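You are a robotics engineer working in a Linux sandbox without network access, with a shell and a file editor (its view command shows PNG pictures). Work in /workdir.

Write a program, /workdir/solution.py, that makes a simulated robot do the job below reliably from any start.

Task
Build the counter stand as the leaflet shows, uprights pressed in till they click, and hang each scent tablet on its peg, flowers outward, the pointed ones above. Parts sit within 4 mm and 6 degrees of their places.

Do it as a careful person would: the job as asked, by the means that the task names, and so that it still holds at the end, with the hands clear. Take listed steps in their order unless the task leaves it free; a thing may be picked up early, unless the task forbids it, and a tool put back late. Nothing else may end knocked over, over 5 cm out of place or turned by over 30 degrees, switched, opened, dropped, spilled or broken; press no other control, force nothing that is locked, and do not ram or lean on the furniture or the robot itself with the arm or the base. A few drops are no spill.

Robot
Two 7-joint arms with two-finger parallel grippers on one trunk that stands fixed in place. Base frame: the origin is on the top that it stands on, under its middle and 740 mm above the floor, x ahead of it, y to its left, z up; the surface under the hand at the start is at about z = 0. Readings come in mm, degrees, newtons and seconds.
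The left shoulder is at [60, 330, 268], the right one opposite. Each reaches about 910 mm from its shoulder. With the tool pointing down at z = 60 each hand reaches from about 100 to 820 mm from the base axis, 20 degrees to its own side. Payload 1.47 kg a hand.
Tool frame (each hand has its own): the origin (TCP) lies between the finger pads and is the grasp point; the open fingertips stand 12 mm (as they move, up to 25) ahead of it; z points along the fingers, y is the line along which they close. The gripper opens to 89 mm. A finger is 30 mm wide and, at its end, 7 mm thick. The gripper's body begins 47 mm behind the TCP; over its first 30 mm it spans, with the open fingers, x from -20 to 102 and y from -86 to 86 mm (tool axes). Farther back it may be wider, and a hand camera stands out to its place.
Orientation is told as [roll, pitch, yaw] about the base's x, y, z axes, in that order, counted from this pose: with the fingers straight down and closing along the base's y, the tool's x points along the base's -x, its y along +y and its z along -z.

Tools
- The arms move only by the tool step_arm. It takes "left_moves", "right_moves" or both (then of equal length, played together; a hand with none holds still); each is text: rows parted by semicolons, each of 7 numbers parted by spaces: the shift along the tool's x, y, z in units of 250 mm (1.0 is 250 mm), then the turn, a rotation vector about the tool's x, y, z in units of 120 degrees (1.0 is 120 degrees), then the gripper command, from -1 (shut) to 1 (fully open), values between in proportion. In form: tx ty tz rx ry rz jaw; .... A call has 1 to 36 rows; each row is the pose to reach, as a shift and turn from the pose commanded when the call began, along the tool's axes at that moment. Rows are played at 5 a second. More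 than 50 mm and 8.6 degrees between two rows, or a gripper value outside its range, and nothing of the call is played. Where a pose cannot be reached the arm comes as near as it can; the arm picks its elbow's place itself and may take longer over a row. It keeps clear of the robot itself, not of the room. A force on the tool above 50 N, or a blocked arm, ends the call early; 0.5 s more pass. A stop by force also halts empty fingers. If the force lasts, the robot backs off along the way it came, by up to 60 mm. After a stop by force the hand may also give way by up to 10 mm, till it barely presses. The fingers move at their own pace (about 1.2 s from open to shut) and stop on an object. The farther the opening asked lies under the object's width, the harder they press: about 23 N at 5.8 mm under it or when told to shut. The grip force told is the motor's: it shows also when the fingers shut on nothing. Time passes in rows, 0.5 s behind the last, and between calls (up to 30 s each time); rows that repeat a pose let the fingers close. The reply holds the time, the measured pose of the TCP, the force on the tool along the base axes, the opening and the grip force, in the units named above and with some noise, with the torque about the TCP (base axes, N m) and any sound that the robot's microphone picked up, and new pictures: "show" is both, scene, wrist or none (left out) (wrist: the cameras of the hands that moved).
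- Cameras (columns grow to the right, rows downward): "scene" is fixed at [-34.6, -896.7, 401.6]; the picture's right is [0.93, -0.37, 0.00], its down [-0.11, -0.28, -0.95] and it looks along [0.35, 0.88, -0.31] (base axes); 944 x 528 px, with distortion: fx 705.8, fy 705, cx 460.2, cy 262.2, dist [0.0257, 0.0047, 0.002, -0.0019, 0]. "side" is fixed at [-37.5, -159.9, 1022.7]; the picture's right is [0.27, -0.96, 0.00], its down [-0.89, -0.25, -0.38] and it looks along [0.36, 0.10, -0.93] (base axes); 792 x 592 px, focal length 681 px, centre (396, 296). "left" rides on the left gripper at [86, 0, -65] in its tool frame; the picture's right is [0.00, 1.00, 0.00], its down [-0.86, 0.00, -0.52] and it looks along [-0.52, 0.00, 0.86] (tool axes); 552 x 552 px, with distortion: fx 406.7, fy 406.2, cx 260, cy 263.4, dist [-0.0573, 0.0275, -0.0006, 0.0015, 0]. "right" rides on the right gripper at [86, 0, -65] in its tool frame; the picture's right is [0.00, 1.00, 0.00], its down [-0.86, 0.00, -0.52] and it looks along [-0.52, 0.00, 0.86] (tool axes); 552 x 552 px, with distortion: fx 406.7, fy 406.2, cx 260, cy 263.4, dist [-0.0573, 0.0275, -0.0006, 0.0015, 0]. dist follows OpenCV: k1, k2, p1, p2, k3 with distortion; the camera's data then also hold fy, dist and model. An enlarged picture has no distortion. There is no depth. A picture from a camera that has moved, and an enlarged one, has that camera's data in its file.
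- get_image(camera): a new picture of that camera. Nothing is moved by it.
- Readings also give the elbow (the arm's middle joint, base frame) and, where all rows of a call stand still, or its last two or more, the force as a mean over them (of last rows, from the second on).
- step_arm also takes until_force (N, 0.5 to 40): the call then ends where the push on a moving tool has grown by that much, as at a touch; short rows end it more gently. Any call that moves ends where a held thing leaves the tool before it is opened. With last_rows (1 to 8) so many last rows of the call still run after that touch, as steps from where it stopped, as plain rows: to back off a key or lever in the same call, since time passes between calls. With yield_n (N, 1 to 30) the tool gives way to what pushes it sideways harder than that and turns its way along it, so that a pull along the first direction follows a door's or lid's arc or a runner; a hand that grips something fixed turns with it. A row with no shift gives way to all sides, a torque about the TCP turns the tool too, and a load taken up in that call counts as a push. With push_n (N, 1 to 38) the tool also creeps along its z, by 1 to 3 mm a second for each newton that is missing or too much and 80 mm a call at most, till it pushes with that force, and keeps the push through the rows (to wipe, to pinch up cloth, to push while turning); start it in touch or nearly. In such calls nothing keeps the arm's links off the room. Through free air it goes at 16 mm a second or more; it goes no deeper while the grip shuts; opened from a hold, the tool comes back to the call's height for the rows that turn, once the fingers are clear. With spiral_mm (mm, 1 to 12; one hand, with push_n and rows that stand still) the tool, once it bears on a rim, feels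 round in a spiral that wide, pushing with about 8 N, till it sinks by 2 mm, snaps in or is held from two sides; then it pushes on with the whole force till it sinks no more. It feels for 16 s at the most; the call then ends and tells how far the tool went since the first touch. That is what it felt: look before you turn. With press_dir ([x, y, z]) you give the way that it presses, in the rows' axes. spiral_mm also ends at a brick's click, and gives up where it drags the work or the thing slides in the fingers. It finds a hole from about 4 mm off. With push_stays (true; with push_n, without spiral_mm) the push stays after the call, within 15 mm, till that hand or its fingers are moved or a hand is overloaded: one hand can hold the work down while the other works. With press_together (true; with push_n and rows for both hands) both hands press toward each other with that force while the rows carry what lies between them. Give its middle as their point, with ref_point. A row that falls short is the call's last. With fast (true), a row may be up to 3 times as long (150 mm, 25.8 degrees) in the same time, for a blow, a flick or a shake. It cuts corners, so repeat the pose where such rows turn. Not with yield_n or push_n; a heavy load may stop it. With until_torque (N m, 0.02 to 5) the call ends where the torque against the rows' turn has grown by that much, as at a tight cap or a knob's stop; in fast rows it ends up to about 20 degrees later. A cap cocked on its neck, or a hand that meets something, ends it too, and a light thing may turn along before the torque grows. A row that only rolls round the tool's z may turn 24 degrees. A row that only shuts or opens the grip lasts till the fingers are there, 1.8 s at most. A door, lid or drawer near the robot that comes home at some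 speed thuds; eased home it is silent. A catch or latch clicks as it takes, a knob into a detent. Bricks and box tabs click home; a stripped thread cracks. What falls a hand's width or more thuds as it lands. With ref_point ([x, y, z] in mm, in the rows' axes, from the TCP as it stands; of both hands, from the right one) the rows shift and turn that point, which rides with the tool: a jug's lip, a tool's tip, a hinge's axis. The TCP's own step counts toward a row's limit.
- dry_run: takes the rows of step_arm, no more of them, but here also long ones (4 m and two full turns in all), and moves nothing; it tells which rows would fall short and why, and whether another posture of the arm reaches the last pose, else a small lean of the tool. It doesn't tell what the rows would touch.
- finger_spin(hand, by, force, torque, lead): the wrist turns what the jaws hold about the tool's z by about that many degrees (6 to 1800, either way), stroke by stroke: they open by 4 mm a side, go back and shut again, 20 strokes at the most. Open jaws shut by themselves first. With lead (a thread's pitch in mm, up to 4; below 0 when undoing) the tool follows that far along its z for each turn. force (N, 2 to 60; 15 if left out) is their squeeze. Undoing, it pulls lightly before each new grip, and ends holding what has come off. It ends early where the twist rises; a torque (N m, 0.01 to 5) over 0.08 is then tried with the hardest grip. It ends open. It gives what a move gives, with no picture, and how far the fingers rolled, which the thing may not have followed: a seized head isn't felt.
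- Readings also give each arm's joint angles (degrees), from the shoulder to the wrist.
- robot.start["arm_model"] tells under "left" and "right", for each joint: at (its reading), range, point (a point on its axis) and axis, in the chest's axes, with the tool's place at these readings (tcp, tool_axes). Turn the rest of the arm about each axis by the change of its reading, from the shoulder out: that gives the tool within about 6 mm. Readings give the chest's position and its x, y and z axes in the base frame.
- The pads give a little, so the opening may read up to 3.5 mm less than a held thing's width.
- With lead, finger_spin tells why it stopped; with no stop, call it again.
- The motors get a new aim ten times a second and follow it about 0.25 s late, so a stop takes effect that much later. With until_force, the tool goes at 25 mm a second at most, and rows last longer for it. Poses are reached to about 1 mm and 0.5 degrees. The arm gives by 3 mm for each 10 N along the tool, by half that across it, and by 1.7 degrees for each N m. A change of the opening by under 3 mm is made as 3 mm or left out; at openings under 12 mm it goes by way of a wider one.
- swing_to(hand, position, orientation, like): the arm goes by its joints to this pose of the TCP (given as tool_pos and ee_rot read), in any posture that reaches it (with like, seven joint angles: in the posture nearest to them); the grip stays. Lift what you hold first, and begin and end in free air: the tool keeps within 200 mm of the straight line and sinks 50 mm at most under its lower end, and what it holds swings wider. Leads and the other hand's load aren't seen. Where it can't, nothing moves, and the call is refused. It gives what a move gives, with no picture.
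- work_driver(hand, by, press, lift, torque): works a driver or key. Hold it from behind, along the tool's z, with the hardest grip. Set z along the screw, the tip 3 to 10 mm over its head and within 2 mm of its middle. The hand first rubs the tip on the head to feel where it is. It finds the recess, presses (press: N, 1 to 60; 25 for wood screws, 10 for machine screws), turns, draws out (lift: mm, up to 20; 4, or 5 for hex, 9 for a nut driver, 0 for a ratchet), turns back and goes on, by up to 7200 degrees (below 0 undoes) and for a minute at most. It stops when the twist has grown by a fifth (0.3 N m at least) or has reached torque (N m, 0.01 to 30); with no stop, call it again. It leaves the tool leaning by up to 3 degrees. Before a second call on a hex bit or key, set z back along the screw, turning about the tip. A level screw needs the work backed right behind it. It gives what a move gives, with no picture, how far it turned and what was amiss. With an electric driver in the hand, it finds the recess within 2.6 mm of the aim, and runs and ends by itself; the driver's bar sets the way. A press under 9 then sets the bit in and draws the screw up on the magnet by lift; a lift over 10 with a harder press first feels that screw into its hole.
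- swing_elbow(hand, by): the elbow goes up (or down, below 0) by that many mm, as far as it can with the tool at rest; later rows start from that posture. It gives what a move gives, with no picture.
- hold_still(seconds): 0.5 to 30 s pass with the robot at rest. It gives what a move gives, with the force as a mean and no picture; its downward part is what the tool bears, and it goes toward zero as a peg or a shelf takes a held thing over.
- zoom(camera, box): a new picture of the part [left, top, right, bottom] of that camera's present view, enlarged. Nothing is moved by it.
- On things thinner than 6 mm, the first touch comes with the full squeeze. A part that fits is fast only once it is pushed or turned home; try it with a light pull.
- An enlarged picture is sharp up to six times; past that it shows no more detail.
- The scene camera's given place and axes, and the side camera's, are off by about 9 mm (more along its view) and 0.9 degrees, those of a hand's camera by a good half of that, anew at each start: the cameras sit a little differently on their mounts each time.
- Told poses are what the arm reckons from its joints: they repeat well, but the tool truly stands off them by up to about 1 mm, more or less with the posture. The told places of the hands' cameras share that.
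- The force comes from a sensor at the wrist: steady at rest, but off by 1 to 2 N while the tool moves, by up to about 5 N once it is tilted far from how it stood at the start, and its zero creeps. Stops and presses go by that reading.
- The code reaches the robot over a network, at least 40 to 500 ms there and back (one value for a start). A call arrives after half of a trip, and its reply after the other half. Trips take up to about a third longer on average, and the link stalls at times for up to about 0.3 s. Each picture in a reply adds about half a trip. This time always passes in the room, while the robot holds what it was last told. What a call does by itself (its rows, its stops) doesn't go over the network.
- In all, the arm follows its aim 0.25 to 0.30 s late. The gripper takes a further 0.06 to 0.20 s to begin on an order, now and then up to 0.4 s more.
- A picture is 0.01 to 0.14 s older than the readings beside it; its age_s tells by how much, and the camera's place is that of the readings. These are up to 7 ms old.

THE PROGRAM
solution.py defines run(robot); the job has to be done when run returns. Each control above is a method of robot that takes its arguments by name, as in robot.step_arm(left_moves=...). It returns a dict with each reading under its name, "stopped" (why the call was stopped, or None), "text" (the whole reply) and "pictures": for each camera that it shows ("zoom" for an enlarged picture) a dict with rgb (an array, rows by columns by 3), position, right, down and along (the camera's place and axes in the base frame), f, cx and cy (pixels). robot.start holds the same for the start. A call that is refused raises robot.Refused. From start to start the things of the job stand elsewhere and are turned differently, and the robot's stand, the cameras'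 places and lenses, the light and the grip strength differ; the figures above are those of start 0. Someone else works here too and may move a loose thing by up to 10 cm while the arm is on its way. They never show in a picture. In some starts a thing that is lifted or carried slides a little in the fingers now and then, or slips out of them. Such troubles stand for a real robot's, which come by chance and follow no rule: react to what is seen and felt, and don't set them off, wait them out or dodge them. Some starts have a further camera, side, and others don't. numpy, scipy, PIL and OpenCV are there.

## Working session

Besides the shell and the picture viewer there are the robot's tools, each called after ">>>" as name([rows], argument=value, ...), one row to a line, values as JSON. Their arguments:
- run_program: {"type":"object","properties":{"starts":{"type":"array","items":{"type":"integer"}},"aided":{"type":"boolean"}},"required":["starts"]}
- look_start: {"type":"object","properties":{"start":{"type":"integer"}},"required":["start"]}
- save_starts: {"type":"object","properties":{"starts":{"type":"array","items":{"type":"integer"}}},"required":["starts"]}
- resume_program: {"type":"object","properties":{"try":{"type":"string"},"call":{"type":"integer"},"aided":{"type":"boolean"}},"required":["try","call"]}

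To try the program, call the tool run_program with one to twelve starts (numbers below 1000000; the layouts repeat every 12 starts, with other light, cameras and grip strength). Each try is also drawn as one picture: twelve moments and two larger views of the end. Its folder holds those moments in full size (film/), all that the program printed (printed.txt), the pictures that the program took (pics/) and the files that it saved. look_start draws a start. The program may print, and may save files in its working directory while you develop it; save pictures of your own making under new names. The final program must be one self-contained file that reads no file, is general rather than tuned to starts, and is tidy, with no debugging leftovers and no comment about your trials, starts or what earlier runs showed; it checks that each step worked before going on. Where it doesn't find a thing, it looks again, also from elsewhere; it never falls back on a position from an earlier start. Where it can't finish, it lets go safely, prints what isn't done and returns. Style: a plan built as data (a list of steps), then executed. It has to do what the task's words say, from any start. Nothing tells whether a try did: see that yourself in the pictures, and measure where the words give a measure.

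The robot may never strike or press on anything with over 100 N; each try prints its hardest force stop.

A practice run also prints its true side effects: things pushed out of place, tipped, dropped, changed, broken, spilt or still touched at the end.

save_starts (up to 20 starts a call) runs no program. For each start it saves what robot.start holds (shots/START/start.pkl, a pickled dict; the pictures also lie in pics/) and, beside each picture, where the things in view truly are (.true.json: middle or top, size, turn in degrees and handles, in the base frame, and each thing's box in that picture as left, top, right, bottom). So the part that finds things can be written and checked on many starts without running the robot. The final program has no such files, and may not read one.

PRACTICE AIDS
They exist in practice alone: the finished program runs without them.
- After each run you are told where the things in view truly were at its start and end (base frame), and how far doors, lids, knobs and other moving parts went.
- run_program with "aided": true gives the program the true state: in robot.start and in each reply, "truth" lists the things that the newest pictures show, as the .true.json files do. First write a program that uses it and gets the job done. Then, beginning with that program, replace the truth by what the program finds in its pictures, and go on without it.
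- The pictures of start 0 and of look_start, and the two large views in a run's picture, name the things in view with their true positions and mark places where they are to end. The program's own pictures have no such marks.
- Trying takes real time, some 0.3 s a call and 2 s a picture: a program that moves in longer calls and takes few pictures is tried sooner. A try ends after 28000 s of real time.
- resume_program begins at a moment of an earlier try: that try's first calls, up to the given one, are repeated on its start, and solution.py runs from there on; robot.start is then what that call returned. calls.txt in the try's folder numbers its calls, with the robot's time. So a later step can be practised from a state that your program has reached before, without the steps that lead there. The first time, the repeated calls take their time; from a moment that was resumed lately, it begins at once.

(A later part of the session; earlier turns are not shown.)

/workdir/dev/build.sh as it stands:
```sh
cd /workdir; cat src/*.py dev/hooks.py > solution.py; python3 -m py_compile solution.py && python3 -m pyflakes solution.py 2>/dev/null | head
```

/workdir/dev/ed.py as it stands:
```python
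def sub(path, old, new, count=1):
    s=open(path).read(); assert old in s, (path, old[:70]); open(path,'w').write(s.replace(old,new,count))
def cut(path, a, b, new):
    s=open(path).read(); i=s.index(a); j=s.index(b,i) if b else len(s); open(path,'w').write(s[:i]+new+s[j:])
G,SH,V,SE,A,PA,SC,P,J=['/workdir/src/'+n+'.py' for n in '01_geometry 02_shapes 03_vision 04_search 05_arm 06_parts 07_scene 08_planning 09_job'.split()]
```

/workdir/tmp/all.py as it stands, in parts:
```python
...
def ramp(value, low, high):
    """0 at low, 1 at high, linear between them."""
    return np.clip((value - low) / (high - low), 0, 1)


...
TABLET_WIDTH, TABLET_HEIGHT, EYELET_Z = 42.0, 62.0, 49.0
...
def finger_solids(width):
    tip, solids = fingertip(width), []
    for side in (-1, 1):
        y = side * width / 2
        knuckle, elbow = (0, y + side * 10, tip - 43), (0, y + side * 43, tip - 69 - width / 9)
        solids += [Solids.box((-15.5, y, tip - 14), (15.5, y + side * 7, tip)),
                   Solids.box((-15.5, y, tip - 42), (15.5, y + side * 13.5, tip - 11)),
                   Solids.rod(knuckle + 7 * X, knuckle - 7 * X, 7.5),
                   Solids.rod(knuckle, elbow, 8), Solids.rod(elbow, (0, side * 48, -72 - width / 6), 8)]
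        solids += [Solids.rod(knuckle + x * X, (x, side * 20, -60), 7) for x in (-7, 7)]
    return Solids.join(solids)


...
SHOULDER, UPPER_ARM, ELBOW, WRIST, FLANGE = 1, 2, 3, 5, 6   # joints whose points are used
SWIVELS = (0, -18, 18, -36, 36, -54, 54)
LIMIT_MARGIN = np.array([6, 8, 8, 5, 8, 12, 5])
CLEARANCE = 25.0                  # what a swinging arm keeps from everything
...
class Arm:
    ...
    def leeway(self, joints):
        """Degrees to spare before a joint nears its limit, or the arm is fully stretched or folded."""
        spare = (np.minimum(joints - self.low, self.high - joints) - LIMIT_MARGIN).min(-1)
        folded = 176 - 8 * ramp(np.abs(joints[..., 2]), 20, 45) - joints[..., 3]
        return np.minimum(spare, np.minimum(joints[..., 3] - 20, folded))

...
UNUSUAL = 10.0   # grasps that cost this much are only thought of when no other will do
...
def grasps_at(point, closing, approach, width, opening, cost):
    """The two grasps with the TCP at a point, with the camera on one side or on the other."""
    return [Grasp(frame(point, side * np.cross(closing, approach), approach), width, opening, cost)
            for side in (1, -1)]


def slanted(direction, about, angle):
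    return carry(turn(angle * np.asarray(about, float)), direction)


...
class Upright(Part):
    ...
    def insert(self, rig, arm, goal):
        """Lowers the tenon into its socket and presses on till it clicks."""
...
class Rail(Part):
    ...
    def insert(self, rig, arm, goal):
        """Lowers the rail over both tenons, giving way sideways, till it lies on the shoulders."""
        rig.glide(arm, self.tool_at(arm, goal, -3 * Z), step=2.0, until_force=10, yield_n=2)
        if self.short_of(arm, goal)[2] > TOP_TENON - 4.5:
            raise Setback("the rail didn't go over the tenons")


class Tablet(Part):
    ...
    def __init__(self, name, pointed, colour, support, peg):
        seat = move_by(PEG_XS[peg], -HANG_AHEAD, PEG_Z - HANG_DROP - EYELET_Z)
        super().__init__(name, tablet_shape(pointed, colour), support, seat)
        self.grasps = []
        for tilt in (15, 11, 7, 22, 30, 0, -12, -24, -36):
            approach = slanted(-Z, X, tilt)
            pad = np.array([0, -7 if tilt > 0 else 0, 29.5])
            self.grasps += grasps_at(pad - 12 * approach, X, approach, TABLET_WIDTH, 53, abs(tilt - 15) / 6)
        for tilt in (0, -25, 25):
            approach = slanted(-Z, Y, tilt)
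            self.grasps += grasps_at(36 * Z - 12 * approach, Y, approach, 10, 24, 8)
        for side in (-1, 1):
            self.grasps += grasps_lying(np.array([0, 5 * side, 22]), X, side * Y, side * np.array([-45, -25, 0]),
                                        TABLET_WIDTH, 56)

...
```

```bash
cd /workdir; export OMP_NUM_THREADS=1; python3 - <<'EOF'
import sys; sys.path.insert(0,'dev')
from ed import *
sub(A,"folded = 176 - 8 * ramp(np.abs(joints[..., 2]), 20, 45) - joints[..., 3]","folded = 178.5 - 10.5 * ramp(joints[..., 2], 15, 45) - joints[..., 3]")
sub(A,"[6, 8, 8, 5, 8, 12, 5]","[6, 8, 8, 2, 8, 12, 5]")
sub(A,"SWIVELS = (0, -18, 18, -36, 36, -54, 54)","SWIVELS = (0, -15, 15, -30, 30, -45, 45, -60, 60)")
cut(PA,'''        for tilt in (0, -25, 25):
            approach = slanted(-Z, Y, tilt)''','        for side in (-1, 1):','''        for tilt in (0, -25, 25, -12, 12, -36, 36, -48, 48):
            approach = slanted(-Z, Y, tilt)
            self.grasps += grasps_at(38 * Z - 13 * approach, Y, approach, 10, 22, 7 + abs(tilt) / 9)
        for tilt in (-18, -30, -42, -54, 42):
            approach = slanted(-Z, X, tilt)
            self.grasps += grasps_at(33 * Z - 16 * approach, X, approach, TABLET_WIDTH, 51, UNUSUAL)
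''')
EOF
(python3 dev/t16.py 1 2 3 > tmp/o1.txt &  python3 dev/t16.py 5 6 10 > tmp/o2.txt; wait); cat tmp/o1.txt tmp/o2.txt
```

```text
009_start12: l0; l0 h65; l0; l0; l1; l1; l25 STOP h65; l36 STOP h25; l1; l21 STOP h65; r14 STOP; r4; r14 STOP; l2; r0; 
009_start13: l0; l0; l0; l0; l2 q-41; l1; r1 h65; l3; l3 3s; l1; l3 h65; l1 3s; l1 4s; l1 4s; r2; 
009_start14: l0; l0; l0; l0; l1; l1; r3; l4 STOP; l1; r3 q-35; r12 STOP; r2; l1; l1 3s; r0; 
009_start17: l0; l0; l0; l0; l0; l1; l5 STOP h25; l12 STOP h25; l1; l10 STOP h65; r14 STOP; r4; l4 h25; l0; l0; 
009_start18: l0; r0; r0; r0; r1; r0; r10 STOP; r31 STOP; r3; r13 STOP; r15 STOP; r4; r14 STOP; r4; r0; 
009_start22: l0; l0; l0; l0; l0; l1; l3; l1 h25 q40; l1; l4 STOP; l12 STOP; l0 4s; l0; l0 4s; l0; 
```

```bash
cd /workdir; sh dev/build.sh
```

```text
(no output)
```

>>> run_program(starts=[108,109,110,113,114,119], aided=true)

```text
start 108: the program ran to its end; ended at 3033 s after 1299 calls; force stops 0; side effects: none; picture: runs/016_start108/film.png
truly, at the start (base frame, mm): marble stand base middle [354.0, -73.0, 12.0], turned -87.0 degrees; plain peg rail middle [145.0, -10.0, 11.0], turned -81.0 degrees; arched scent tablet middle [266.0, -389.0, 37.0], turned -99.0 degrees; arched scent tablet middle [171.0, -306.0, 37.0], turned -99.0 degrees; arched scent tablet middle [329.0, -330.0, 37.0], turned -99.0 degrees; arched scent tablet middle [212.0, -381.0, 37.0], turned -99.0 degrees; slotted peg rail middle [527.0, 98.0, 11.0], turned -78.0 degrees; pointed scent tablet middle [160.0, -373.0, 37.0], turned -99.0 degrees; pointed scent tablet middle [318.0, -398.0, 37.0], turned -99.0 degrees; pointed scent tablet middle [223.0, -314.0, 37.0], turned -99.0 degrees; pointed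 scent tablet middle [276.0, -322.0, 37.0], turned -99.0 degrees; header sign middle [214.0, 229.0, 31.0], turned -112.0 degrees; short upright middle [341.0, 262.0, 65.0], turned -93.0 degrees; short upright middle [338.0, 206.0, 65.0], turned -93.0 degrees; tall upright middle [391.0, 259.0, 107.0], turned -93.0 degrees; tall upright middle [388.0, 203.0, 107.0], turned -93.0 degrees
truly, at the end (base frame, mm): marble stand base middle [354.0, -73.0, 12.0], turned -87.0 degrees; plain peg rail middle [329.0, -74.0, 113.0], turned -87.0 degrees; arched scent tablet middle [320.0, 19.0, 90.0], turned -88.0 degrees; arched scent tablet middle [322.0, -43.0, 89.0], turned -87.0 degrees; arched scent tablet middle [325.0, -105.0, 89.0], turned -88.0 degrees; arched scent tablet middle [328.0, -167.0, 89.0], turned -87.0 degrees; slotted peg rail middle [383.0, -72.0, 197.0], turned -87.0 degrees; pointed scent tablet middle [372.0, 21.0, 173.0], turned -88.0 degrees; pointed scent tablet middle [378.0, -41.0, 173.0], turned -88.0 degrees; pointed scent tablet middle [379.0, -103.0, 173.0], turned -88.0 degrees; pointed scent tablet middle [382.0, -165.0, 173.0], turned -87.0 degrees; header sign middle [395.0, -71.0, 224.0], turned -87.0 degrees; short upright middle [349.0, -211.0, 65.0], turned -145.0 degrees; short upright middle [336.0, 64.0, 65.0], turned 179.0 degrees; tall upright middle [403.0, -209.0, 107.0], turned -138.0 degrees; tall upright middle [390.0, 67.0, 107.0], turned -57.0 degrees
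let: it stands otherwise than was planned for
[612] mount the purple pointed tablet: it stands otherwise than was planned for
[624] mount the purple pointed tablet: it sits otherwise than was planned for
[647] mount the purple pointed tablet: it sits otherwise than was planned for
[670] mount the purple pointed tablet: it sits otherwise than was planned for
[693] mount the purple pointed tablet: it can't be made out in the fingers
[700] mount the purple pointed tablet: it can't be made out in the fingers
[707] mount the purple pointed tablet: it can't be made out in the fingers
[714] mount the purple pointed tablet: it can't be made out in the fingers
[737] mount the purple pointed tablet: it sits otherwise than was planned for
[777] mount the green pointed tablet: it sits otherwise than was planned for
[800] mount the green pointed tablet: it sits otherwise than was planned for
[823] mount the green pointed tablet: it sits otherwise than was planned for
[846] mount the green pointed tablet: it can't be made out in the fingers
[869] mount the green pointed tablet: it can't be made out in the fingers
[876] mount the green pointed tablet: it can't be made out in the fingers
[880] mount the green pointed tablet: the slotted rail isn't where it was
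[893] mount the green pointed tablet: it can't be made out in the fingers
[916] mount the green pointed tablet: the base isn't where it was
[961]    swing off [-61.8  -1.1  38.4  72.6 -10.2  68.4  79.3] [-17.9  -0.3  17.5  -0.2   0.8   0.   -0.5]
[991]    swing off [ 62.6   2.3   0.  104.6 -10.7  68.8  68.6] [-20.3   0.   20.7   0.1  -0.8   0.2   0.6]
[995] mount the pink pointed tablet: it sits otherwise than was planned for
[1031] mount the yellow pointed tablet: it stands otherwise than was planned for
[1033] mount the yellow pointed tablet: no clear way was found for the arm
[1043] mount the yellow pointed tablet: it stands otherwise than was planned for
[1063] mount the yellow pointed tablet: it can't be made out in the fingers
[1088] mount the yellow pointed tablet: the base isn't where it was
[1169] look the stand over: it stands otherwise than was planned for
[1203] look the stand over: it sits otherwise than was planned for
[1228] look the stand over: it sits otherwise than was planned for
[1241] look the stand over: it stands otherwise than was planned for
[1256] look the stand over: it sits otherwise than was planned for
[1299] The stand is built and the tablets are hung.
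[1299] robot time 3033.3 cpu 478

start 109: the program ran to its end; ended at 2052 s after 692 calls; force stops 0; side effects: none; picture: runs/016_start109/film.png
truly, at the start (base frame, mm): marble stand base middle [271.0, 79.0, 12.0], turned -113.0 degrees; plain peg rail middle [93.0, 68.0, 11.0], turned -85.0 degrees; arched scent tablet middle [397.0, -239.0, 37.0], turned -75.0 degrees; arched scent tablet middle [276.0, -202.0, 37.0], turned -75.0 degrees; arched scent tablet middle [430.0, -160.0, 37.0], turned -75.0 degrees; arched scent tablet middle [345.0, -254.0, 37.0], turned -75.0 degrees; slotted peg rail middle [462.0, 143.0, 11.0], turned -89.0 degrees; pointed scent tablet middle [293.0, -267.0, 37.0], turned -75.0 degrees; pointed scent tablet middle [448.0, -226.0, 37.0], turned -75.0 degrees; pointed scent tablet middle [327.0, -188.0, 37.0], turned -75.0 degrees; pointed scent tablet middle [379.0, -174.0, 37.0], turned -75.0 degrees; header sign middle [194.0, 337.0, 31.0], turned -58.0 degrees; short upright middle [326.0, 393.0, 65.0], turned -104.0 degrees; short upright middle [313.0, 339.0, 65.0], turned -104.0 degrees; tall upright middle [375.0, 381.0, 107.0], turned -104.0 degrees; tall upright middle [361.0, 327.0, 107.0], turned -104.0 degrees
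truly, at the end (base frame, mm): marble stand base middle [271.0, 79.0, 12.0], turned -113.0 degrees; plain peg rail middle [93.0, 68.0, 11.0], turned -85.0 degrees; arched scent tablet middle [397.0, -239.0, 37.0], turned -75.0 degrees; arched scent tablet middle [276.0, -202.0, 37.0], turned -75.0 degrees; arched scent tablet middle [430.0, -160.0, 37.0], turned -75.0 degrees; arched scent tablet middle [345.0, -254.0, 37.0], turned -75.0 degrees; slotted peg rail middle [462.0, 143.0, 11.0], turned -89.0 degrees; pointed scent tablet middle [293.0, -267.0, 37.0], turned -75.0 degrees; pointed scent tablet middle [448.0, -226.0, 37.0], turned -75.0 degrees; pointed scent tablet middle [327.0, -188.0, 37.0], turned -75.0 degrees; pointed scent tablet middle [379.0, -174.0, 37.0], turned -75.0 degrees; header sign middle [194.0, 337.0, 31.0], turned -58.0 degrees; short upright middle [326.0, 393.0, 65.0], turned -104.0 degrees; short upright middle [313.0, 339.0, 65.0], turned -104.0 degrees; tall upright middle [375.0, 381.0, 107.0], turned -104.0 degrees; tall upright middle [361.0, 327.0, 107.0], turned -104.0 degrees
[55] find the parts: not found: leaflet
[109] find the parts: not found: leaflet
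[165] find the parts: not found: leaflet
[192]    swing off [-123.1    2.6   55.5   91.8    4.6   86.9   97.2] [ 15.1  -0.4 -15.7  -0.1   0.7   0.2  -0.8]
[219] find the parts: not found: leaflet
[281] find the parts: not found: leaflet
[339] find the parts: not found: leaflet
[398] find the parts: not found: leaflet
[459] find the parts: not found: leaflet
[516] find the parts: not found: leaflet
[571] find the parts: not found: leaflet
[634] find the parts: not found: leaflet
[689] find the parts: not found: leaflet
[692] Not done: find the parts. Not in place: left tall upright, right tall upright, left short upright, right short upright, plain rail, slotted rail, pink arched tablet, yellow arched tablet, blue arched tablet, green arched tablet, p
[692] robot time 2051.5 cpu 791

start 110: the program ran to its end; ended at 2033 s after 725 calls; force stops 0; side effects: none; picture: runs/016_start110/film.png
truly, at the start (base frame, mm): marble stand base middle [360.0, -24.0, 12.0], turned -86.0 degrees; plain peg rail middle [157.0, 8.0, 11.0], turned -112.0 degrees; arched scent tablet middle [373.0, -340.0, 37.0], turned -80.0 degrees; arched scent tablet middle [256.0, -291.0, 37.0], turned -80.0 degrees; arched scent tablet middle [414.0, -264.0, 37.0], turned -80.0 degrees; arched scent tablet middle [320.0, -349.0, 37.0], turned -80.0 degrees; slotted peg rail middle [540.0, 192.0, 11.0], turned 80.0 degrees; pointed scent tablet middle [267.0, -358.0, 37.0], turned -80.0 degrees; pointed scent tablet middle [425.0, -331.0, 37.0], turned -80.0 degrees; pointed scent tablet middle [308.0, -282.0, 37.0], turned -80.0 degrees; pointed scent tablet middle [361.0, -273.0, 37.0], turned -80.0 degrees; header sign middle [194.0, 248.0, 31.0], turned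 -103.0 degrees; short upright middle [395.0, 242.0, 65.0], turned -97.0 degrees; short upright middle [388.0, 186.0, 65.0], turned -97.0 degrees; tall upright middle [445.0, 236.0, 107.0], turned -97.0 degrees; tall upright middle [438.0, 180.0, 107.0], turned -97.0 degrees
truly, at the end (base frame, mm): marble stand base middle [360.0, -24.0, 12.0], turned -86.0 degrees; plain peg rail middle [157.0, 8.0, 11.0], turned -112.0 degrees; arched scent tablet middle [373.0, -340.0, 37.0], turned -80.0 degrees; arched scent tablet middle [256.0, -291.0, 37.0], turned -80.0 degrees; arched scent tablet middle [414.0, -264.0, 37.0], turned -80.0 degrees; arched scent tablet middle [320.0, -349.0, 37.0], turned -80.0 degrees; slotted peg rail middle [540.0, 192.0, 11.0], turned 80.0 degrees; pointed scent tablet middle [267.0, -358.0, 37.0], turned -80.0 degrees; pointed scent tablet middle [425.0, -331.0, 37.0], turned -80.0 degrees; pointed scent tablet middle [308.0, -282.0, 37.0], turned -80.0 degrees; pointed scent tablet middle [361.0, -273.0, 37.0], turned -80.0 degrees; header sign middle [194.0, 248.0, 31.0], turned -103.0 degrees; short upright middle [395.0, 242.0, 65.0], turned -97.0 degrees; short upright middle [388.0, 186.0, 65.0], turned -97.0 degrees; tall upright middle [445.0, 236.0, 107.0], turned -97.0 degrees; tall upright middle [438.0, 180.0, 107.0], turned -97.0 degrees
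[60] find the parts: not found: leaflet
[119] find the parts: not found: leaflet
[177] find the parts: not found: leaflet
[244] find the parts: not found: leaflet
[302] find the parts: not found: leaflet
[360] find the parts: not found: leaflet
[418] find the parts: not found: leaflet
[474] find the parts: not found: leaflet
[538] find the parts: not found: leaflet
[598] find the parts: not found: leaflet
[628]    swing off [-91.4   2.7  34.8  91.6  -8.7  84.5  28.1] [ 22.   -0.3 -22.7  -0.1   1.1  -0.   -0.7]
[659] find the parts: not found: leaflet
[722] find the parts: not found: leaflet
[725] Not done: find the parts. Not in place: left tall upright, right tall upright, left short upright, right short upright, plain rail, slotted rail, pink arched tablet, yellow arched tablet, blue arched tablet, green arched tablet, p
[725] robot time 2032.5 cpu 722

start 113: the program ran to its end; ended at 2172 s after 724 calls; force stops 0; side effects: none; picture: runs/016_start113/film.png
truly, at the start (base frame, mm): marble stand base middle [367.0, -5.0, 12.0], turned -84.0 degrees; plain peg rail middle [193.0, 68.0, 11.0], turned 77.0 degrees; arched scent tablet middle [286.0, -342.0, 37.0], turned -85.0 degrees; arched scent tablet middle [174.0, -283.0, 37.0], turned -85.0 degrees; arched scent tablet middle [334.0, -270.0, 37.0], turned -85.0 degrees; arched scent tablet middle [232.0, -347.0, 37.0], turned -85.0 degrees; slotted peg rail middle [482.0, -20.0, 11.0], turned -90.0 degrees; pointed scent tablet middle [180.0, -351.0, 37.0], turned -85.0 degrees; pointed scent tablet middle [339.0, -338.0, 37.0], turned -85.0 degrees; pointed scent tablet middle [227.0, -279.0, 37.0], turned -85.0 degrees; pointed scent tablet middle [281.0, -274.0, 37.0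], turned -85.0 degrees; header sign middle [290.0, 265.0, 31.0], turned -86.0 degrees; short upright middle [374.0, 276.0, 65.0], turned -82.0 degrees; short upright middle [382.0, 220.0, 65.0], turned -82.0 degrees; tall upright middle [424.0, 282.0, 107.0], turned -82.0 degrees; tall upright middle [431.0, 227.0, 107.0], turned -82.0 degrees
truly, at the end (base frame, mm): marble stand base middle [367.0, -5.0, 12.0], turned -84.0 degrees; plain peg rail middle [193.0, 68.0, 11.0], turned 77.0 degrees; arched scent tablet middle [286.0, -342.0, 37.0], turned -85.0 degrees; arched scent tablet middle [174.0, -283.0, 37.0], turned -85.0 degrees; arched scent tablet middle [334.0, -270.0, 37.0], turned -85.0 degrees; arched scent tablet middle [232.0, -347.0, 37.0], turned -85.0 degrees; slotted peg rail middle [482.0, -20.0, 11.0], turned -90.0 degrees; pointed scent tablet middle [180.0, -351.0, 37.0], turned -85.0 degrees; pointed scent tablet middle [339.0, -338.0, 37.0], turned -85.0 degrees; pointed scent tablet middle [227.0, -279.0, 37.0], turned -85.0 degrees; pointed scent tablet middle [281.0, -274.0, 37.0], turned -85.0 degrees; header sign middle [290.0, 265.0, 31.0], turned -86.0 degrees; short upright middle [374.0, 276.0, 65.0], turned -82.0 degrees; short upright middle [382.0, 220.0, 65.0], turned -82.0 degrees; tall upright middle [424.0, 282.0, 107.0], turned -82.0 degrees; tall upright middle [431.0, 227.0, 107.0], turned -82.0 degrees
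[60] find the parts: not found: leaflet
[117] find the parts: not found: leaflet
[174] find the parts: not found: leaflet
[234] find the parts: not found: leaflet
[265]    swing off [-93.3   3.2  35.4  91.9  -8.1  84.1 106.6] [ 19.2  -0.6 -20.1   0.2   1.3  -0.4  -1. ]
[295] find the parts: not found: leaflet
[354] find the parts: not found: leaflet
[414] find the parts: not found: leaflet
[473] find the parts: not found: leaflet
[533] find the parts: not found: leaflet
[594] find the parts: not found: leaflet
[655] find the parts: not found: leaflet
[722] find the parts: not found: leaflet
[724] Not done: find the parts. Not in place: left tall upright, right tall upright, left short upright, right short upright, plain rail, slotted rail, pink arched tablet, yellow arched tablet, blue arched tablet, green arched tablet, p
[724] robot time 2171.9 cpu 593

start 114: the program ran to its end; ended at 3792 s after 1488 calls; force stops 0; side effects: none; picture: runs/016_start114/film.png
truly, at the start (base frame, mm): marble stand base middle [324.0, -136.0, 12.0], turned -83.0 degrees; plain peg rail middle [155.0, 3.0, 11.0], turned 74.0 degrees; arched scent tablet middle [281.0, -450.0, 37.0], turned -97.0 degrees; arched scent tablet middle [182.0, -370.0, 37.0], turned -97.0 degrees; arched scent tablet middle [341.0, -388.0, 37.0], turned -97.0 degrees; arched scent tablet middle [227.0, -443.0, 37.0], turned -97.0 degrees; slotted peg rail middle [477.0, -115.0, 11.0], turned -92.0 degrees; pointed scent tablet middle [175.0, -437.0, 37.0], turned -97.0 degrees; pointed scent tablet middle [334.0, -456.0, 37.0], turned -97.0 degrees; pointed scent tablet middle [235.0, -376.0, 37.0], turned -97.0 degrees; pointed scent tablet middle [289.0, -382.0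, 37.0], turned -97.0 degrees; header sign middle [285.0, 128.0, 31.0], turned -79.0 degrees; short upright middle [411.0, 171.0, 65.0], turned -81.0 degrees; short upright middle [420.0, 116.0, 65.0], turned -81.0 degrees; tall upright middle [460.0, 179.0, 107.0], turned -81.0 degrees; tall upright middle [469.0, 124.0, 107.0], turned -81.0 degrees
truly, at the end (base frame, mm): marble stand base middle [324.0, -136.0, 12.0], turned -83.0 degrees; plain peg rail middle [300.0, -139.0, 113.0], turned -83.0 degrees; arched scent tablet middle [504.0, -92.0, 5.0], turned -139.0 degrees; arched scent tablet middle [167.0, -269.0, 21.0], turned 110.0 degrees; arched scent tablet middle [299.0, -171.0, 90.0], turned -83.0 degrees; arched scent tablet middle [305.0, -232.0, 90.0], turned -83.0 degrees; slotted peg rail middle [353.0, -132.0, 197.0], turned -83.0 degrees; pointed scent tablet middle [335.0, -41.0, 174.0], turned -83.0 degrees; pointed scent tablet middle [342.0, -102.0, 174.0], turned -83.0 degrees; pointed scent tablet middle [351.0, -163.0, 174.0], turned -83.0 degrees; pointed scent tablet middle [360.0, -225.0, 174.0], turned -83.0 degrees; header sign middle [365.0, -130.0, 224.0], turned 97.0 degrees; short upright middle [330.0, -274.0, 65.0], turned -44.0 degrees; short upright middle [294.0, 0.0, 65.0], turned -50.0 degrees; tall upright middle [383.0, -267.0, 107.0], turned -36.0 degrees; tall upright middle [348.0, 7.0, 107.0], turned -19.0 degrees
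an was planned for
[1147] mount the green pointed tablet: it sits otherwise than was planned for
[1160]    swing off [-105.2    2.8   49.5   96.8   -1.2   85.9   60.4] [ 15.3  -0.6 -16.   -0.1   0.8   0.1  -0.7]
[1163]    swing off [-31.8   0.9  31.7  46.7 -14.8  88.    9.2] [-15.8   0.3  16.6  -0.   -0.7   0.1   0.4]
[1216] mount the pink pointed tablet: it can't be made out in the fingers
[1223] mount the pink pointed tablet: it can't be made out in the fingers
[1230] mount the pink pointed tablet: it can't be made out in the fingers
[1271] mount the yellow pointed tablet: it stands otherwise than was planned for
[1283] mount the yellow pointed tablet: it sits otherwise than was planned for
[1306] mount the yellow pointed tablet: it can't be made out in the fingers
[1313] mount the yellow pointed tablet: it can't be made out in the fingers
[1320] mount the yellow pointed tablet: it can't be made out in the fingers
[1327] mount the yellow pointed tablet: it can't be made out in the fingers
[1350] mount the yellow pointed tablet: it can't be made out in the fingers
[1357] mount the yellow pointed tablet: it can't be made out in the fingers
[1389] mount the yellow pointed tablet: it can't be made out in the fingers
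[1414] mount the yellow pointed tablet: it sits otherwise than was planned for
[1427] mount the yellow pointed tablet: no clear way was found for the arm
[1463] mount the header sign: it can't be made out in the fingers
[1470] mount the header sign: it can't be made out in the fingers
[1483] look the stand over: no grasp was found that leads to its place
[1483] look the stand over: no grasp was found that leads to its place
[1483] look the stand over: no grasp was found that leads to its place
[1483] look the stand over: no grasp was found that leads to its place
[1483] look the stand over: no grasp was found that leads to its place
[1483] look the stand over: no grasp was found that leads to its place
[1483] look the stand over: no grasp was found that leads to its place
[1483] look the stand over: no grasp was found that leads to its place
[1483] look the stand over: no grasp was found that leads to its place
[1483] look the stand over: no grasp was found that leads to its place
[1483] look the stand over: no grasp was found that leads to its place
[1483] look the stand over: no grasp was found that leads to its place
[1488] Not done: look the stand over. Not in place: pink arched tablet, yellow arched tablet.
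[1488] robot time 3791.7 cpu 1037

start 119: the program ran to its end; ended at 2225 s after 718 calls; force stops 0; side effects: none; picture: runs/016_start119/film.png
truly, at the start (base frame, mm): marble stand base middle [363.0, 89.0, 12.0], turned -89.0 degrees; plain peg rail middle [189.0, 117.0, 11.0], turned 113.0 degrees; arched scent tablet middle [255.0, -202.0, 37.0], turned -94.0 degrees; arched scent tablet middle [153.0, -127.0, 37.0], turned -94.0 degrees; arched scent tablet middle [312.0, -137.0, 37.0], turned -94.0 degrees; arched scent tablet middle [201.0, -198.0, 37.0], turned -94.0 degrees; slotted peg rail middle [470.0, 78.0, 11.0], turned -92.0 degrees; pointed scent tablet middle [148.0, -195.0, 37.0], turned -94.0 degrees; pointed scent tablet middle [308.0, -205.0, 37.0], turned -94.0 degrees; pointed scent tablet middle [206.0, -130.0, 37.0], turned -94.0 degrees; pointed scent tablet middle [260.0, -134.0, 37.0], turned -94.0 degrees; header sign middle [221.0, 354.0, 31.0], turned -117.0 degrees; short upright middle [495.0, 363.0, 65.0], turned -112.0 degrees; short upright middle [474.0, 311.0, 65.0], turned -112.0 degrees; tall upright middle [541.0, 345.0, 107.0], turned -112.0 degrees; tall upright middle [520.0, 293.0, 107.0], turned -112.0 degrees
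truly, at the end (base frame, mm): marble stand base middle [363.0, 89.0, 12.0], turned -89.0 degrees; plain peg rail middle [189.0, 117.0, 11.0], turned 113.0 degrees; arched scent tablet middle [255.0, -202.0, 37.0], turned -94.0 degrees; arched scent tablet middle [153.0, -127.0, 37.0], turned -94.0 degrees; arched scent tablet middle [312.0, -137.0, 37.0], turned -94.0 degrees; arched scent tablet middle [201.0, -198.0, 37.0], turned -94.0 degrees; slotted peg rail middle [470.0, 78.0, 11.0], turned -92.0 degrees; pointed scent tablet middle [148.0, -195.0, 37.0], turned -94.0 degrees; pointed scent tablet middle [308.0, -205.0, 37.0], turned -94.0 degrees; pointed scent tablet middle [206.0, -130.0, 37.0], turned -94.0 degrees; pointed scent tablet middle [260.0, -134.0, 37.0], turned -94.0 degrees; header sign middle [221.0, 354.0, 31.0], turned -117.0 degrees; short upright middle [495.0, 363.0, 65.0], turned -112.0 degrees; short upright middle [474.0, 311.0, 65.0], turned -112.0 degrees; tall upright middle [541.0, 345.0, 107.0], turned -112.0 degrees; tall upright middle [520.0, 293.0, 107.0], turned -112.0 degrees
[61] find the parts: not found: leaflet
[121] find the parts: not found: leaflet
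[179] find the parts: not found: leaflet
[237] find the parts: not found: leaflet
[300] find the parts: not found: leaflet
[360] find the parts: not found: leaflet
[392]    swing off [-47.4  -0.5   1.5  73.9   4.6 112.3 -21. ] [-17.5  -0.2  17.2   0.2   0.4  -0.2  -0.2]
[417] find the parts: not found: leaflet
[474] find the parts: not found: leaflet
[533] find the parts: not found: leaflet
[593] find the parts: not found: leaflet
[654] find the parts: not found: leaflet
[715] find the parts: not found: leaflet
[718] Not done: find the parts. Not in place: left tall upright, right tall upright, left short upright, right short upright, plain rail, slotted rail, pink arched tablet, yellow arched tablet, blue arched tablet, green arched tablet, p
[718] robot time 2225.0 cpu 592
```

```bash
cd /workdir; ls; wc -l src/*.py dev/hooks.py; cat dev/build.sh; ls runs
```

```text
__pycache__
dev
pics
runs
shots
solution.py
src
start0
tmp
   183 src/01_geometry.py
   184 src/02_shapes.py
   354 src/03_vision.py
    91 src/04_search.py
   357 src/05_arm.py
   260 src/06_parts.py
   121 src/07_scene.py
   148 src/08_planning.py
   386 src/09_job.py
    32 dev/hooks.py
  2116 total
cd /workdir; cat src/*.py dev/hooks.py > solution.py; python3 -m py_compile solution.py && python3 -m pyflakes solution.py 2>/dev/null | head
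002_start0
003_start0
004_start0
005_start0
007_start1
007_start2
008_start15
009_start12
009_start13
009_start14
009_start16
009_start17
009_start18
009_start19
009_start20
009_start21
009_start22
009_start23
010_start3
010_start8
011_start100
011_start101
011_start102
011_start103
011_start104
011_start105
011_start106
011_start107
011_start96
011_start97
011_start98
011_start99
012_start102
013_start102
014_start102
015_start102
016_start108
016_start109
016_start110
016_start113
016_start114
016_start119
```

```bash
cd /workdir; cat src/01_geometry.py src/02_shapes.py
```

```text
"""Builds the counter stand and hangs the scent tablets on it.

Every part has a small edge model that is fitted to the hand cameras' pictures:
where it stands, how it sits in the fingers, and where it has come to rest. Arm
moves are simulated against these models before they are played. The job itself
is the list PLAN at the end of the file. Lengths are in mm, angles in degrees,
and poses are 4 x 4 matrices in the robot's base frame.
"""
import contextlib
import functools
import itertools
from dataclasses import dataclass, field

import cv2
import numpy as np
from scipy.optimize import least_squares
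from scipy.sparse.csgraph import dijkstra
from scipy.spatial.transform import Rotation

X, Y, Z = np.eye(3)
HANDS = ("left", "right")


# ---------------------------------------------------------------- geometry

def move_by(x=0.0, y=0.0, z=0.0):
    pose = np.eye(4)
    pose[:3, 3] = x, y, z
    return pose


def turn(rotvec, about=(0, 0, 0)):
    """A turn by a rotation vector in degrees, about a point."""
    pose = np.eye(4)
    pose[:3, :3] = cv2.Rodrigues(np.radians(np.asarray(rotvec, float)))[0]
    pose[:3, 3] = about - pose[:3, :3] @ about
    return pose


def placed(x, y, z, yaw):
    return move_by(x, y, z) @ turn(yaw * Z)


def shifted(pose, shift):
    """The pose moved along the base axes."""
    return move_by(*shift) @ pose


def frame(origin, x_axis, z_axis):
    z_axis = unit(z_axis)
    y_axis = unit(np.cross(z_axis, x_axis))
    pose = move_by(*origin)
    pose[:3, :3] = np.column_stack([np.cross(y_axis, z_axis), y_axis, z_axis])
    return pose


def inv(pose):
    out = np.eye(4)
    out[:3, :3] = pose[:3, :3].T
    out[:3, 3] = -pose[:3, :3].T @ pose[:3, 3]
    return out


def carry(pose, points):
    return np.asarray(points, float) @ pose[:3, :3].T + pose[:3, 3]


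def unit(v):
    v = np.asarray(v, float)
    return v / np.maximum(np.linalg.norm(v, axis=-1, keepdims=True), 1e-9)


def norm(v):
    return float(np.linalg.norm(v))


def rotvec_of(pose):
    return Rotation.from_matrix(pose[:3, :3]).as_rotvec(degrees=True)


def yaw_of(pose):
    return float(np.degrees(np.arctan2(pose[1, 0], pose[0, 0])))


def angle_between(a, b):
    return float(np.degrees(np.arccos(np.clip(unit(a) @ unit(b), -1, 1))))


def ramp(value, low, high):
    """0 at low, 1 at high, linear between them."""
    return np.clip((value - low) / (high - low), 0, 1)


FINGERS_DOWN = np.diag([-1.0, 1.0, -1.0])


def tool_pose(position, angles):
    pose = move_by(*position)
    pose[:3, :3] = Rotation.from_euler("xyz", angles, degrees=True).as_matrix() @ FINGERS_DOWN
    return pose


def tool_angles(pose):
    return Rotation.from_matrix(pose[:3, :3] @ FINGERS_DOWN).as_euler("xyz", degrees=True)


class Solids:
    """A set of rounded boxes: for each its pose, its core's half sizes and the rounding."""

    def __init__(self, poses=(), halves=(), radii=()):
        self.poses = np.reshape(poses, (-1, 4, 4)).astype(float)
        self.halves = np.reshape(halves, (-1, 3)).astype(float)
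        self.radii = np.reshape(radii, -1).astype(float)

    @staticmethod
    def box(low, high, radius=0.0):
        low, high = np.minimum(low, high), np.maximum(low, high)
        return Solids(move_by(*(low + high) / 2), np.maximum((high - low) / 2 - radius, 0), radius)

    @staticmethod
    def rod(a, b, radius):
        a, b = np.asarray(a, float), np.asarray(b, float)
        side = X if abs(unit(b - a)[0]) < 0.9 else Y
        return Solids(frame((a + b) / 2, side, b - a), (0, 0, norm(b - a) / 2), radius)

    @staticmethod
    def join(sets):
        sets = [Solids(), *sets]
        return Solids(*(np.concatenate([getattr(s, k) for s in sets])
                        for k in ("poses", "halves", "radii")))

    def at(self, pose):
        return Solids(pose @ self.poses, self.halves, self.radii)

    def grown(self, by):
        return Solids(self.poses, self.halves, self.radii + by)

    def local(self, points):
        """The points in each box's own axes: boxes x points x 3."""
        return (points[None] - self.poses[:, None, :3, 3]) @ self.poses[:, :3, :3]

    def gap(self, balls):
        """The least distance from any of the balls (x, y, z, radius) to any of the boxes."""
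        if not len(self.radii) or not len(balls):
            return np.inf
        low, high = balls[:, :3].min(0), balls[:, :3].max(0)
        extent = (np.abs(self.poses[:, :3, :3]) @ self.halves[..., None])[..., 0]
        apart = np.abs(self.poses[:, :3, 3] - (low + high) / 2) - extent - (high - low) / 2
        near = np.linalg.norm(np.maximum(apart, 0), axis=1) - self.radii < balls[:, 3].max() + 40
        if not near.any():
            return 40.0
        some = Solids(self.poses[near], self.halves[near], self.radii[near])
        out = np.maximum(np.abs(some.local(balls[:, :3])) - some.halves[:, None], 0)
        distance = np.sqrt(np.einsum("bpk,bpk->bp", out, out))
        return min(float((distance - some.radii[:, None] - balls[:, 3]).min()), 40.0)

    def hides(self, points, eye, rounding=1.0, margin=0.0):
        """Which points lie behind a box as seen from the eye."""
        if not len(self.radii) or not len(points):
            return np.zeros(len(points), bool)
        half = np.maximum(self.halves + rounding * self.radii[:, None] + margin, 0)[:, None]
        start = self.local(points)
        way = self.local(eye[None]) - start
        way = np.where(np.abs(way) < 1e-9, 1e-9, way)
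        a, b = (-half - start) / way, (half - start) / way
        enter, leave = np.minimum(a, b).max(-1), np.maximum(a, b).min(-1)
        return ((enter < leave) & (leave > 0) & (enter < 1)).any(0)

    def balls(self, largest=20.0):
        """Balls that fill the boxes."""
        out = []
        for pose, half, radius in zip(self.poses, self.halves, self.radii):
            size = half + radius
            r = max(min(size.min(), largest), radius)
            axes = [np.linspace(r - s, s - r, int(np.ceil(2 * (s - r) / max(1.3 * r, 7))) + 1)
                    if s > r + 0.3 else [0.0] for s in size]
            centres = carry(pose, list(itertools.product(*axes)))
            out.append(np.column_stack([centres, np.full(len(centres), r)]))
        return np.vstack(out)


def carry_balls(pose, balls):
    return np.column_stack([carry(pose, balls[:, :3]), balls[:, 3]])


# ---------------------------------------------------------------- what the parts look like

BASE_TOP = 24.0
SOCKET_X = 138.0                          # the uprights stand this far from the middle
ROW_Y = {"lower": -12.0, "upper": 42.0}   # the rails' lines on the base
RAIL_Z = {"lower": 102.0, "upper": 186.0}  # the uprights' shoulders, which carry the rails
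RAIL_WIDTH, RAIL_HEIGHT = 18.0, 22.0
PEG_XS = (-92.25, -30.75, 30.75, 92.25)
PEG_Z, PEG_TIP = 8.5, 35.0                # above the rail's foot, ahead of its middle
FOOT_TENON, TOP_TENON = 16.0, 20.0
TABLET_WIDTH, TABLET_HEIGHT, EYELET_Z = 42.0, 62.0, 49.0
HANG_AHEAD, HANG_DROP = 18.0, 3.0         # a hanging tablet's eyelet: ahead of the rail, under the peg
SIGN_HEIGHT, SLOT_DEPTH = 50.0, 12.0
SAMPLE_STEP = 1.5


def circle(radius, x=0.0, y=0.0, start=0.0, end=360.0, count=24):
    a = np.radians(np.linspace(start, end, count, endpoint=end - start < 360))
    return np.column_stack([x + radius * np.cos(a), y + radius * np.sin(a)])


def oblong(length, width, corner=0.0):
    signs = ((1, 1), (-1, 1), (-1, -1), (1, -1))
    return np.vstack([circle(corner, sx * (length / 2 - corner), sy * (width / 2 - corner),
                             90 * k, 90 * k + 90, 4 if corner else 1)
                      for k, (sx, sy) in enumerate(signs)])


class Shape:
    """Points on a part's edges, each with its tangent and the normals of the two faces there."""
    SHARP, SMOOTH, MARK = range(3)

    def __init__(self, solids, colour, centre):
        self.solids, self.colour, self.centre = Solids.join(solids), colour, np.array(centre, float)
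        self.vectors = np.zeros((0, 4, 3))
        self.kinds = np.zeros(0, int)
        self.tinted = np.zeros(0, bool)

    def balls(self):
        return self.solids.balls()

    def line(self, pose, a, b, first, second, kind, tinted=True):
        a, b = np.asarray(a, float), np.asarray(b, float)
        count = max(1, round(norm(b - a) / SAMPLE_STEP))
        rows = np.empty((count, 4, 3))
        rows[:, 0] = carry(pose, a + np.outer((np.arange(count) + 0.5) / count, b - a))
        rows[:, 1:] = unit([b - a, first, second]) @ pose[:3, :3].T
        self.vectors = np.concatenate([self.vectors, rows])
        self.kinds = np.append(self.kinds, np.full(count, kind))
        self.tinted = np.append(self.tinted, np.full(count, tinted))

    def prism(self, outline, low, high, pose=np.eye(4), top_only=False):
        after = np.roll(outline, -1, 0)
        sides = unit(np.cross(np.c_[after - outline, np.zeros(len(outline))], Z))
        for a, b, side, before in zip(outline, after, sides, np.roll(sides, 1, 0)):
            self.line(pose, (*a, high), (*b, high), Z, side, self.SHARP)
            if not top_only:
                self.line(pose, (*a, low), (*b, low), -Z, side, self.SHARP)
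                kind = self.SHARP if angle_between(side, before) > 32 else self.SMOOTH
                self.line(pose, (*a, low), (*a, high), before, side, kind)
        return self

    def opening(self, outline, z, pose=np.eye(4)):
        """The rim of a hole or mark in a face that looks along the pose's z."""
        for a, b in zip(outline, np.roll(outline, -1, 0)):
            self.line(pose, (*a, z), (*b, z), Z, np.cross(Z, (*(b - a), 0)), self.MARK)
        return self

    def lathe(self, profile, pose=np.eye(4), tinted=True, facets=24):
        """A turned part; the profile lists radius and height from the foot up."""
        def out(k, normal):
            a = 2 * np.pi * k / facets
            return np.array([normal[0] * np.cos(a), normal[0] * np.sin(a), normal[1]])
        profile = np.array(profile, float)
        normals = [unit((b[1] - a[1], a[0] - b[0])) for a, b in zip(profile, profile[1:])]
        for k, (i, normal) in itertools.product(range(facets), enumerate(normals)):
            if normal[0] > 0.1:
                self.line(pose, out(k, profile[i]), out(k, profile[i + 1]),
                          out(k - 0.5, normal), out(k + 0.5, normal), self.SMOOTH, tinted)
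            below = normals[i - 1]
            if i and below[0] * normal[1] - below[1] * normal[0] > 0:
                kind = self.SHARP if below @ normal < 0.5 else self.SMOOTH
                self.line(pose, out(k, profile[i]), out(k + 1, profile[i]),
                          out(k + 0.5, below), out(k + 0.5, normal), kind, tinted)
        return self


FACING_FRONT = turn(90 * X)   # an outline's y becomes z, and its face looks along -y


def slab_shape(length, width, height, corner, colour, top_only=False):
    solid = Solids.box((-length / 2, -width / 2, 0), (length / 2, width / 2, height))
    shape = Shape([solid], colour, (0, 0, height / 2))
    return shape.prism(oblong(length, width, corner), 0, height, top_only=top_only)


def base_shape():
    shape = slab_shape(310, 120, BASE_TOP, 5, "white", top_only=True)
    for x, y in itertools.product((-SOCKET_X, SOCKET_X), ROW_Y.values()):
        shape.opening(circle(5.6, x, y), BASE_TOP)
    return shape


@functools.cache
def upright_shape(length):
    neck = length - TOP_TENON
    solids = [Solids.rod((0, 0, 5), (0, 0, 20), 5), Solids.rod((0, 0, 22), (0, 0, neck - 6), 8),
              Solids.rod((0, 0, neck - 4), (0, 0, length - 4), 4)]
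    return Shape(solids, "brown", (0, 0, length / 2)).lathe(
        [(0, 0), (3.5, 0), (5, 2), (5, FOOT_TENON), (8, FOOT_TENON), (8, neck), (4, neck),
         (4, length - 4), (2, length), (0, length)])


@functools.cache
def rail_shape(slotted):
    shape = slab_shape(300, RAIL_WIDTH, RAIL_HEIGHT, 2, "brown" if slotted else "wood")
    for x in (-SOCKET_X, SOCKET_X):
        shape.opening(circle(4.5, x), RAIL_HEIGHT).opening(circle(4.5, x), 0, turn(180 * X))
    for x in PEG_XS:
        shape.lathe([(2.25, 9), (2.25, 30), (3.2, 32), (1.2, PEG_TIP), (0, PEG_TIP)],
                    move_by(x, 0, PEG_Z) @ FACING_FRONT, tinted=False, facets=16)
        peg = Solids.rod((x, -9, PEG_Z), (x, 3 - PEG_TIP, PEG_Z), 3)
        shape.solids = Solids.join([shape.solids, peg])
    return shape.opening(oblong(121, 7), RAIL_HEIGHT) if slotted else shape


@functools.cache
def tablet_shape(pointed, colour):
    top = ([(21, 39), (3, 62), (-3, 62), (-21, 39)] if pointed
           else circle(21, 0, 41, 0, 180, 13))
    shoulder = 10 if pointed else 16
    solids = [Solids.box((-21, -5, 0), (21, 5, 41 if pointed else 47)),
              Solids.box((-shoulder, -5, 39), (shoulder, 5, 53 if pointed else 55)),
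              Solids.box((-5, -5, 50), (5, 5, 61))]
    shape = Shape(solids, colour, (0, 0, TABLET_HEIGHT / 2))
    shape.prism(np.vstack([[(-21, 0), (21, 0)], top]), -5, 5, FACING_FRONT)
    shape.opening(circle(7.5, 0, EYELET_Z), 5.2, FACING_FRONT)
    shape.opening(circle(5.5, 0, EYELET_Z), 5.2, FACING_FRONT)
    return shape.opening(circle(5.5, 0, EYELET_Z), 5, turn(180 * Z) @ FACING_FRONT)


def sign_shape():
    return slab_shape(120, 6, SIGN_HEIGHT, 0, "forest")


def leaflet_shape():
    lean = move_by(0, 0, 4) @ turn(-30 * X)
    board = Solids.box((-210, 0, 0), (210, 30, 300)).at(lean)
    shape = Shape([board], "white", carry(lean, 150 * Z))
    return shape.prism(oblong(420, 300) + (0, 150), -2, 0, lean @ FACING_FRONT, top_only=True)


# ---------------------------------------------------------------- the hand

CAMERA_MOUNT = frame((86, 0, -65), Y, (-0.5175, 0, 0.8557))
FULL_OPENING = 88.7


def fingertip(width):
    """How far the fingertips stand ahead of the TCP at this opening."""
    return np.sqrt(55 ** 2 - (width / 2 - 9) ** 2) - 29.7


def finger_solids(width):
    tip, solids = fingertip(width), []
    for side in (-1, 1):
        y = side * width / 2
        knuckle, elbow = (0, y + side * 10, tip - 43), (0, y + side * 43, tip - 69 - width / 9)
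        solids += [Solids.box((-15.5, y, tip - 14), (15.5, y + side * 7, tip)),
                   Solids.box((-15.5, y, tip - 42), (15.5, y + side * 13.5, tip - 11)),
                   Solids.rod(knuckle + 7 * X, knuckle - 7 * X, 7.5),
                   Solids.rod(knuckle, elbow, 8), Solids.rod(elbow, (0, side * 48, -72 - width / 6), 8)]
        solids += [Solids.rod(knuckle + x * X, (x, side * 20, -60), 7) for x in (-7, 7)]
    return Solids.join(solids)


HAND_BODY = Solids.join([
    Solids.box((-23, -53, -75), (29, 53, -47), 9), Solids.box((-30, -53, -115), (33, 53, -62), 16),
    Solids.box((-36, -50, -155), (36, 50, -100), 24), Solids.rod((0, 0, -150), (0, 0, -255), 39),
    Solids.box((-59, -22, -120), (-33, 22, -81), 7),
    Solids.rod((40, 0, -120), (85, 0, -93), 7), Solids.box((74, -15, -100), (112, 15, -64), 10)])
```

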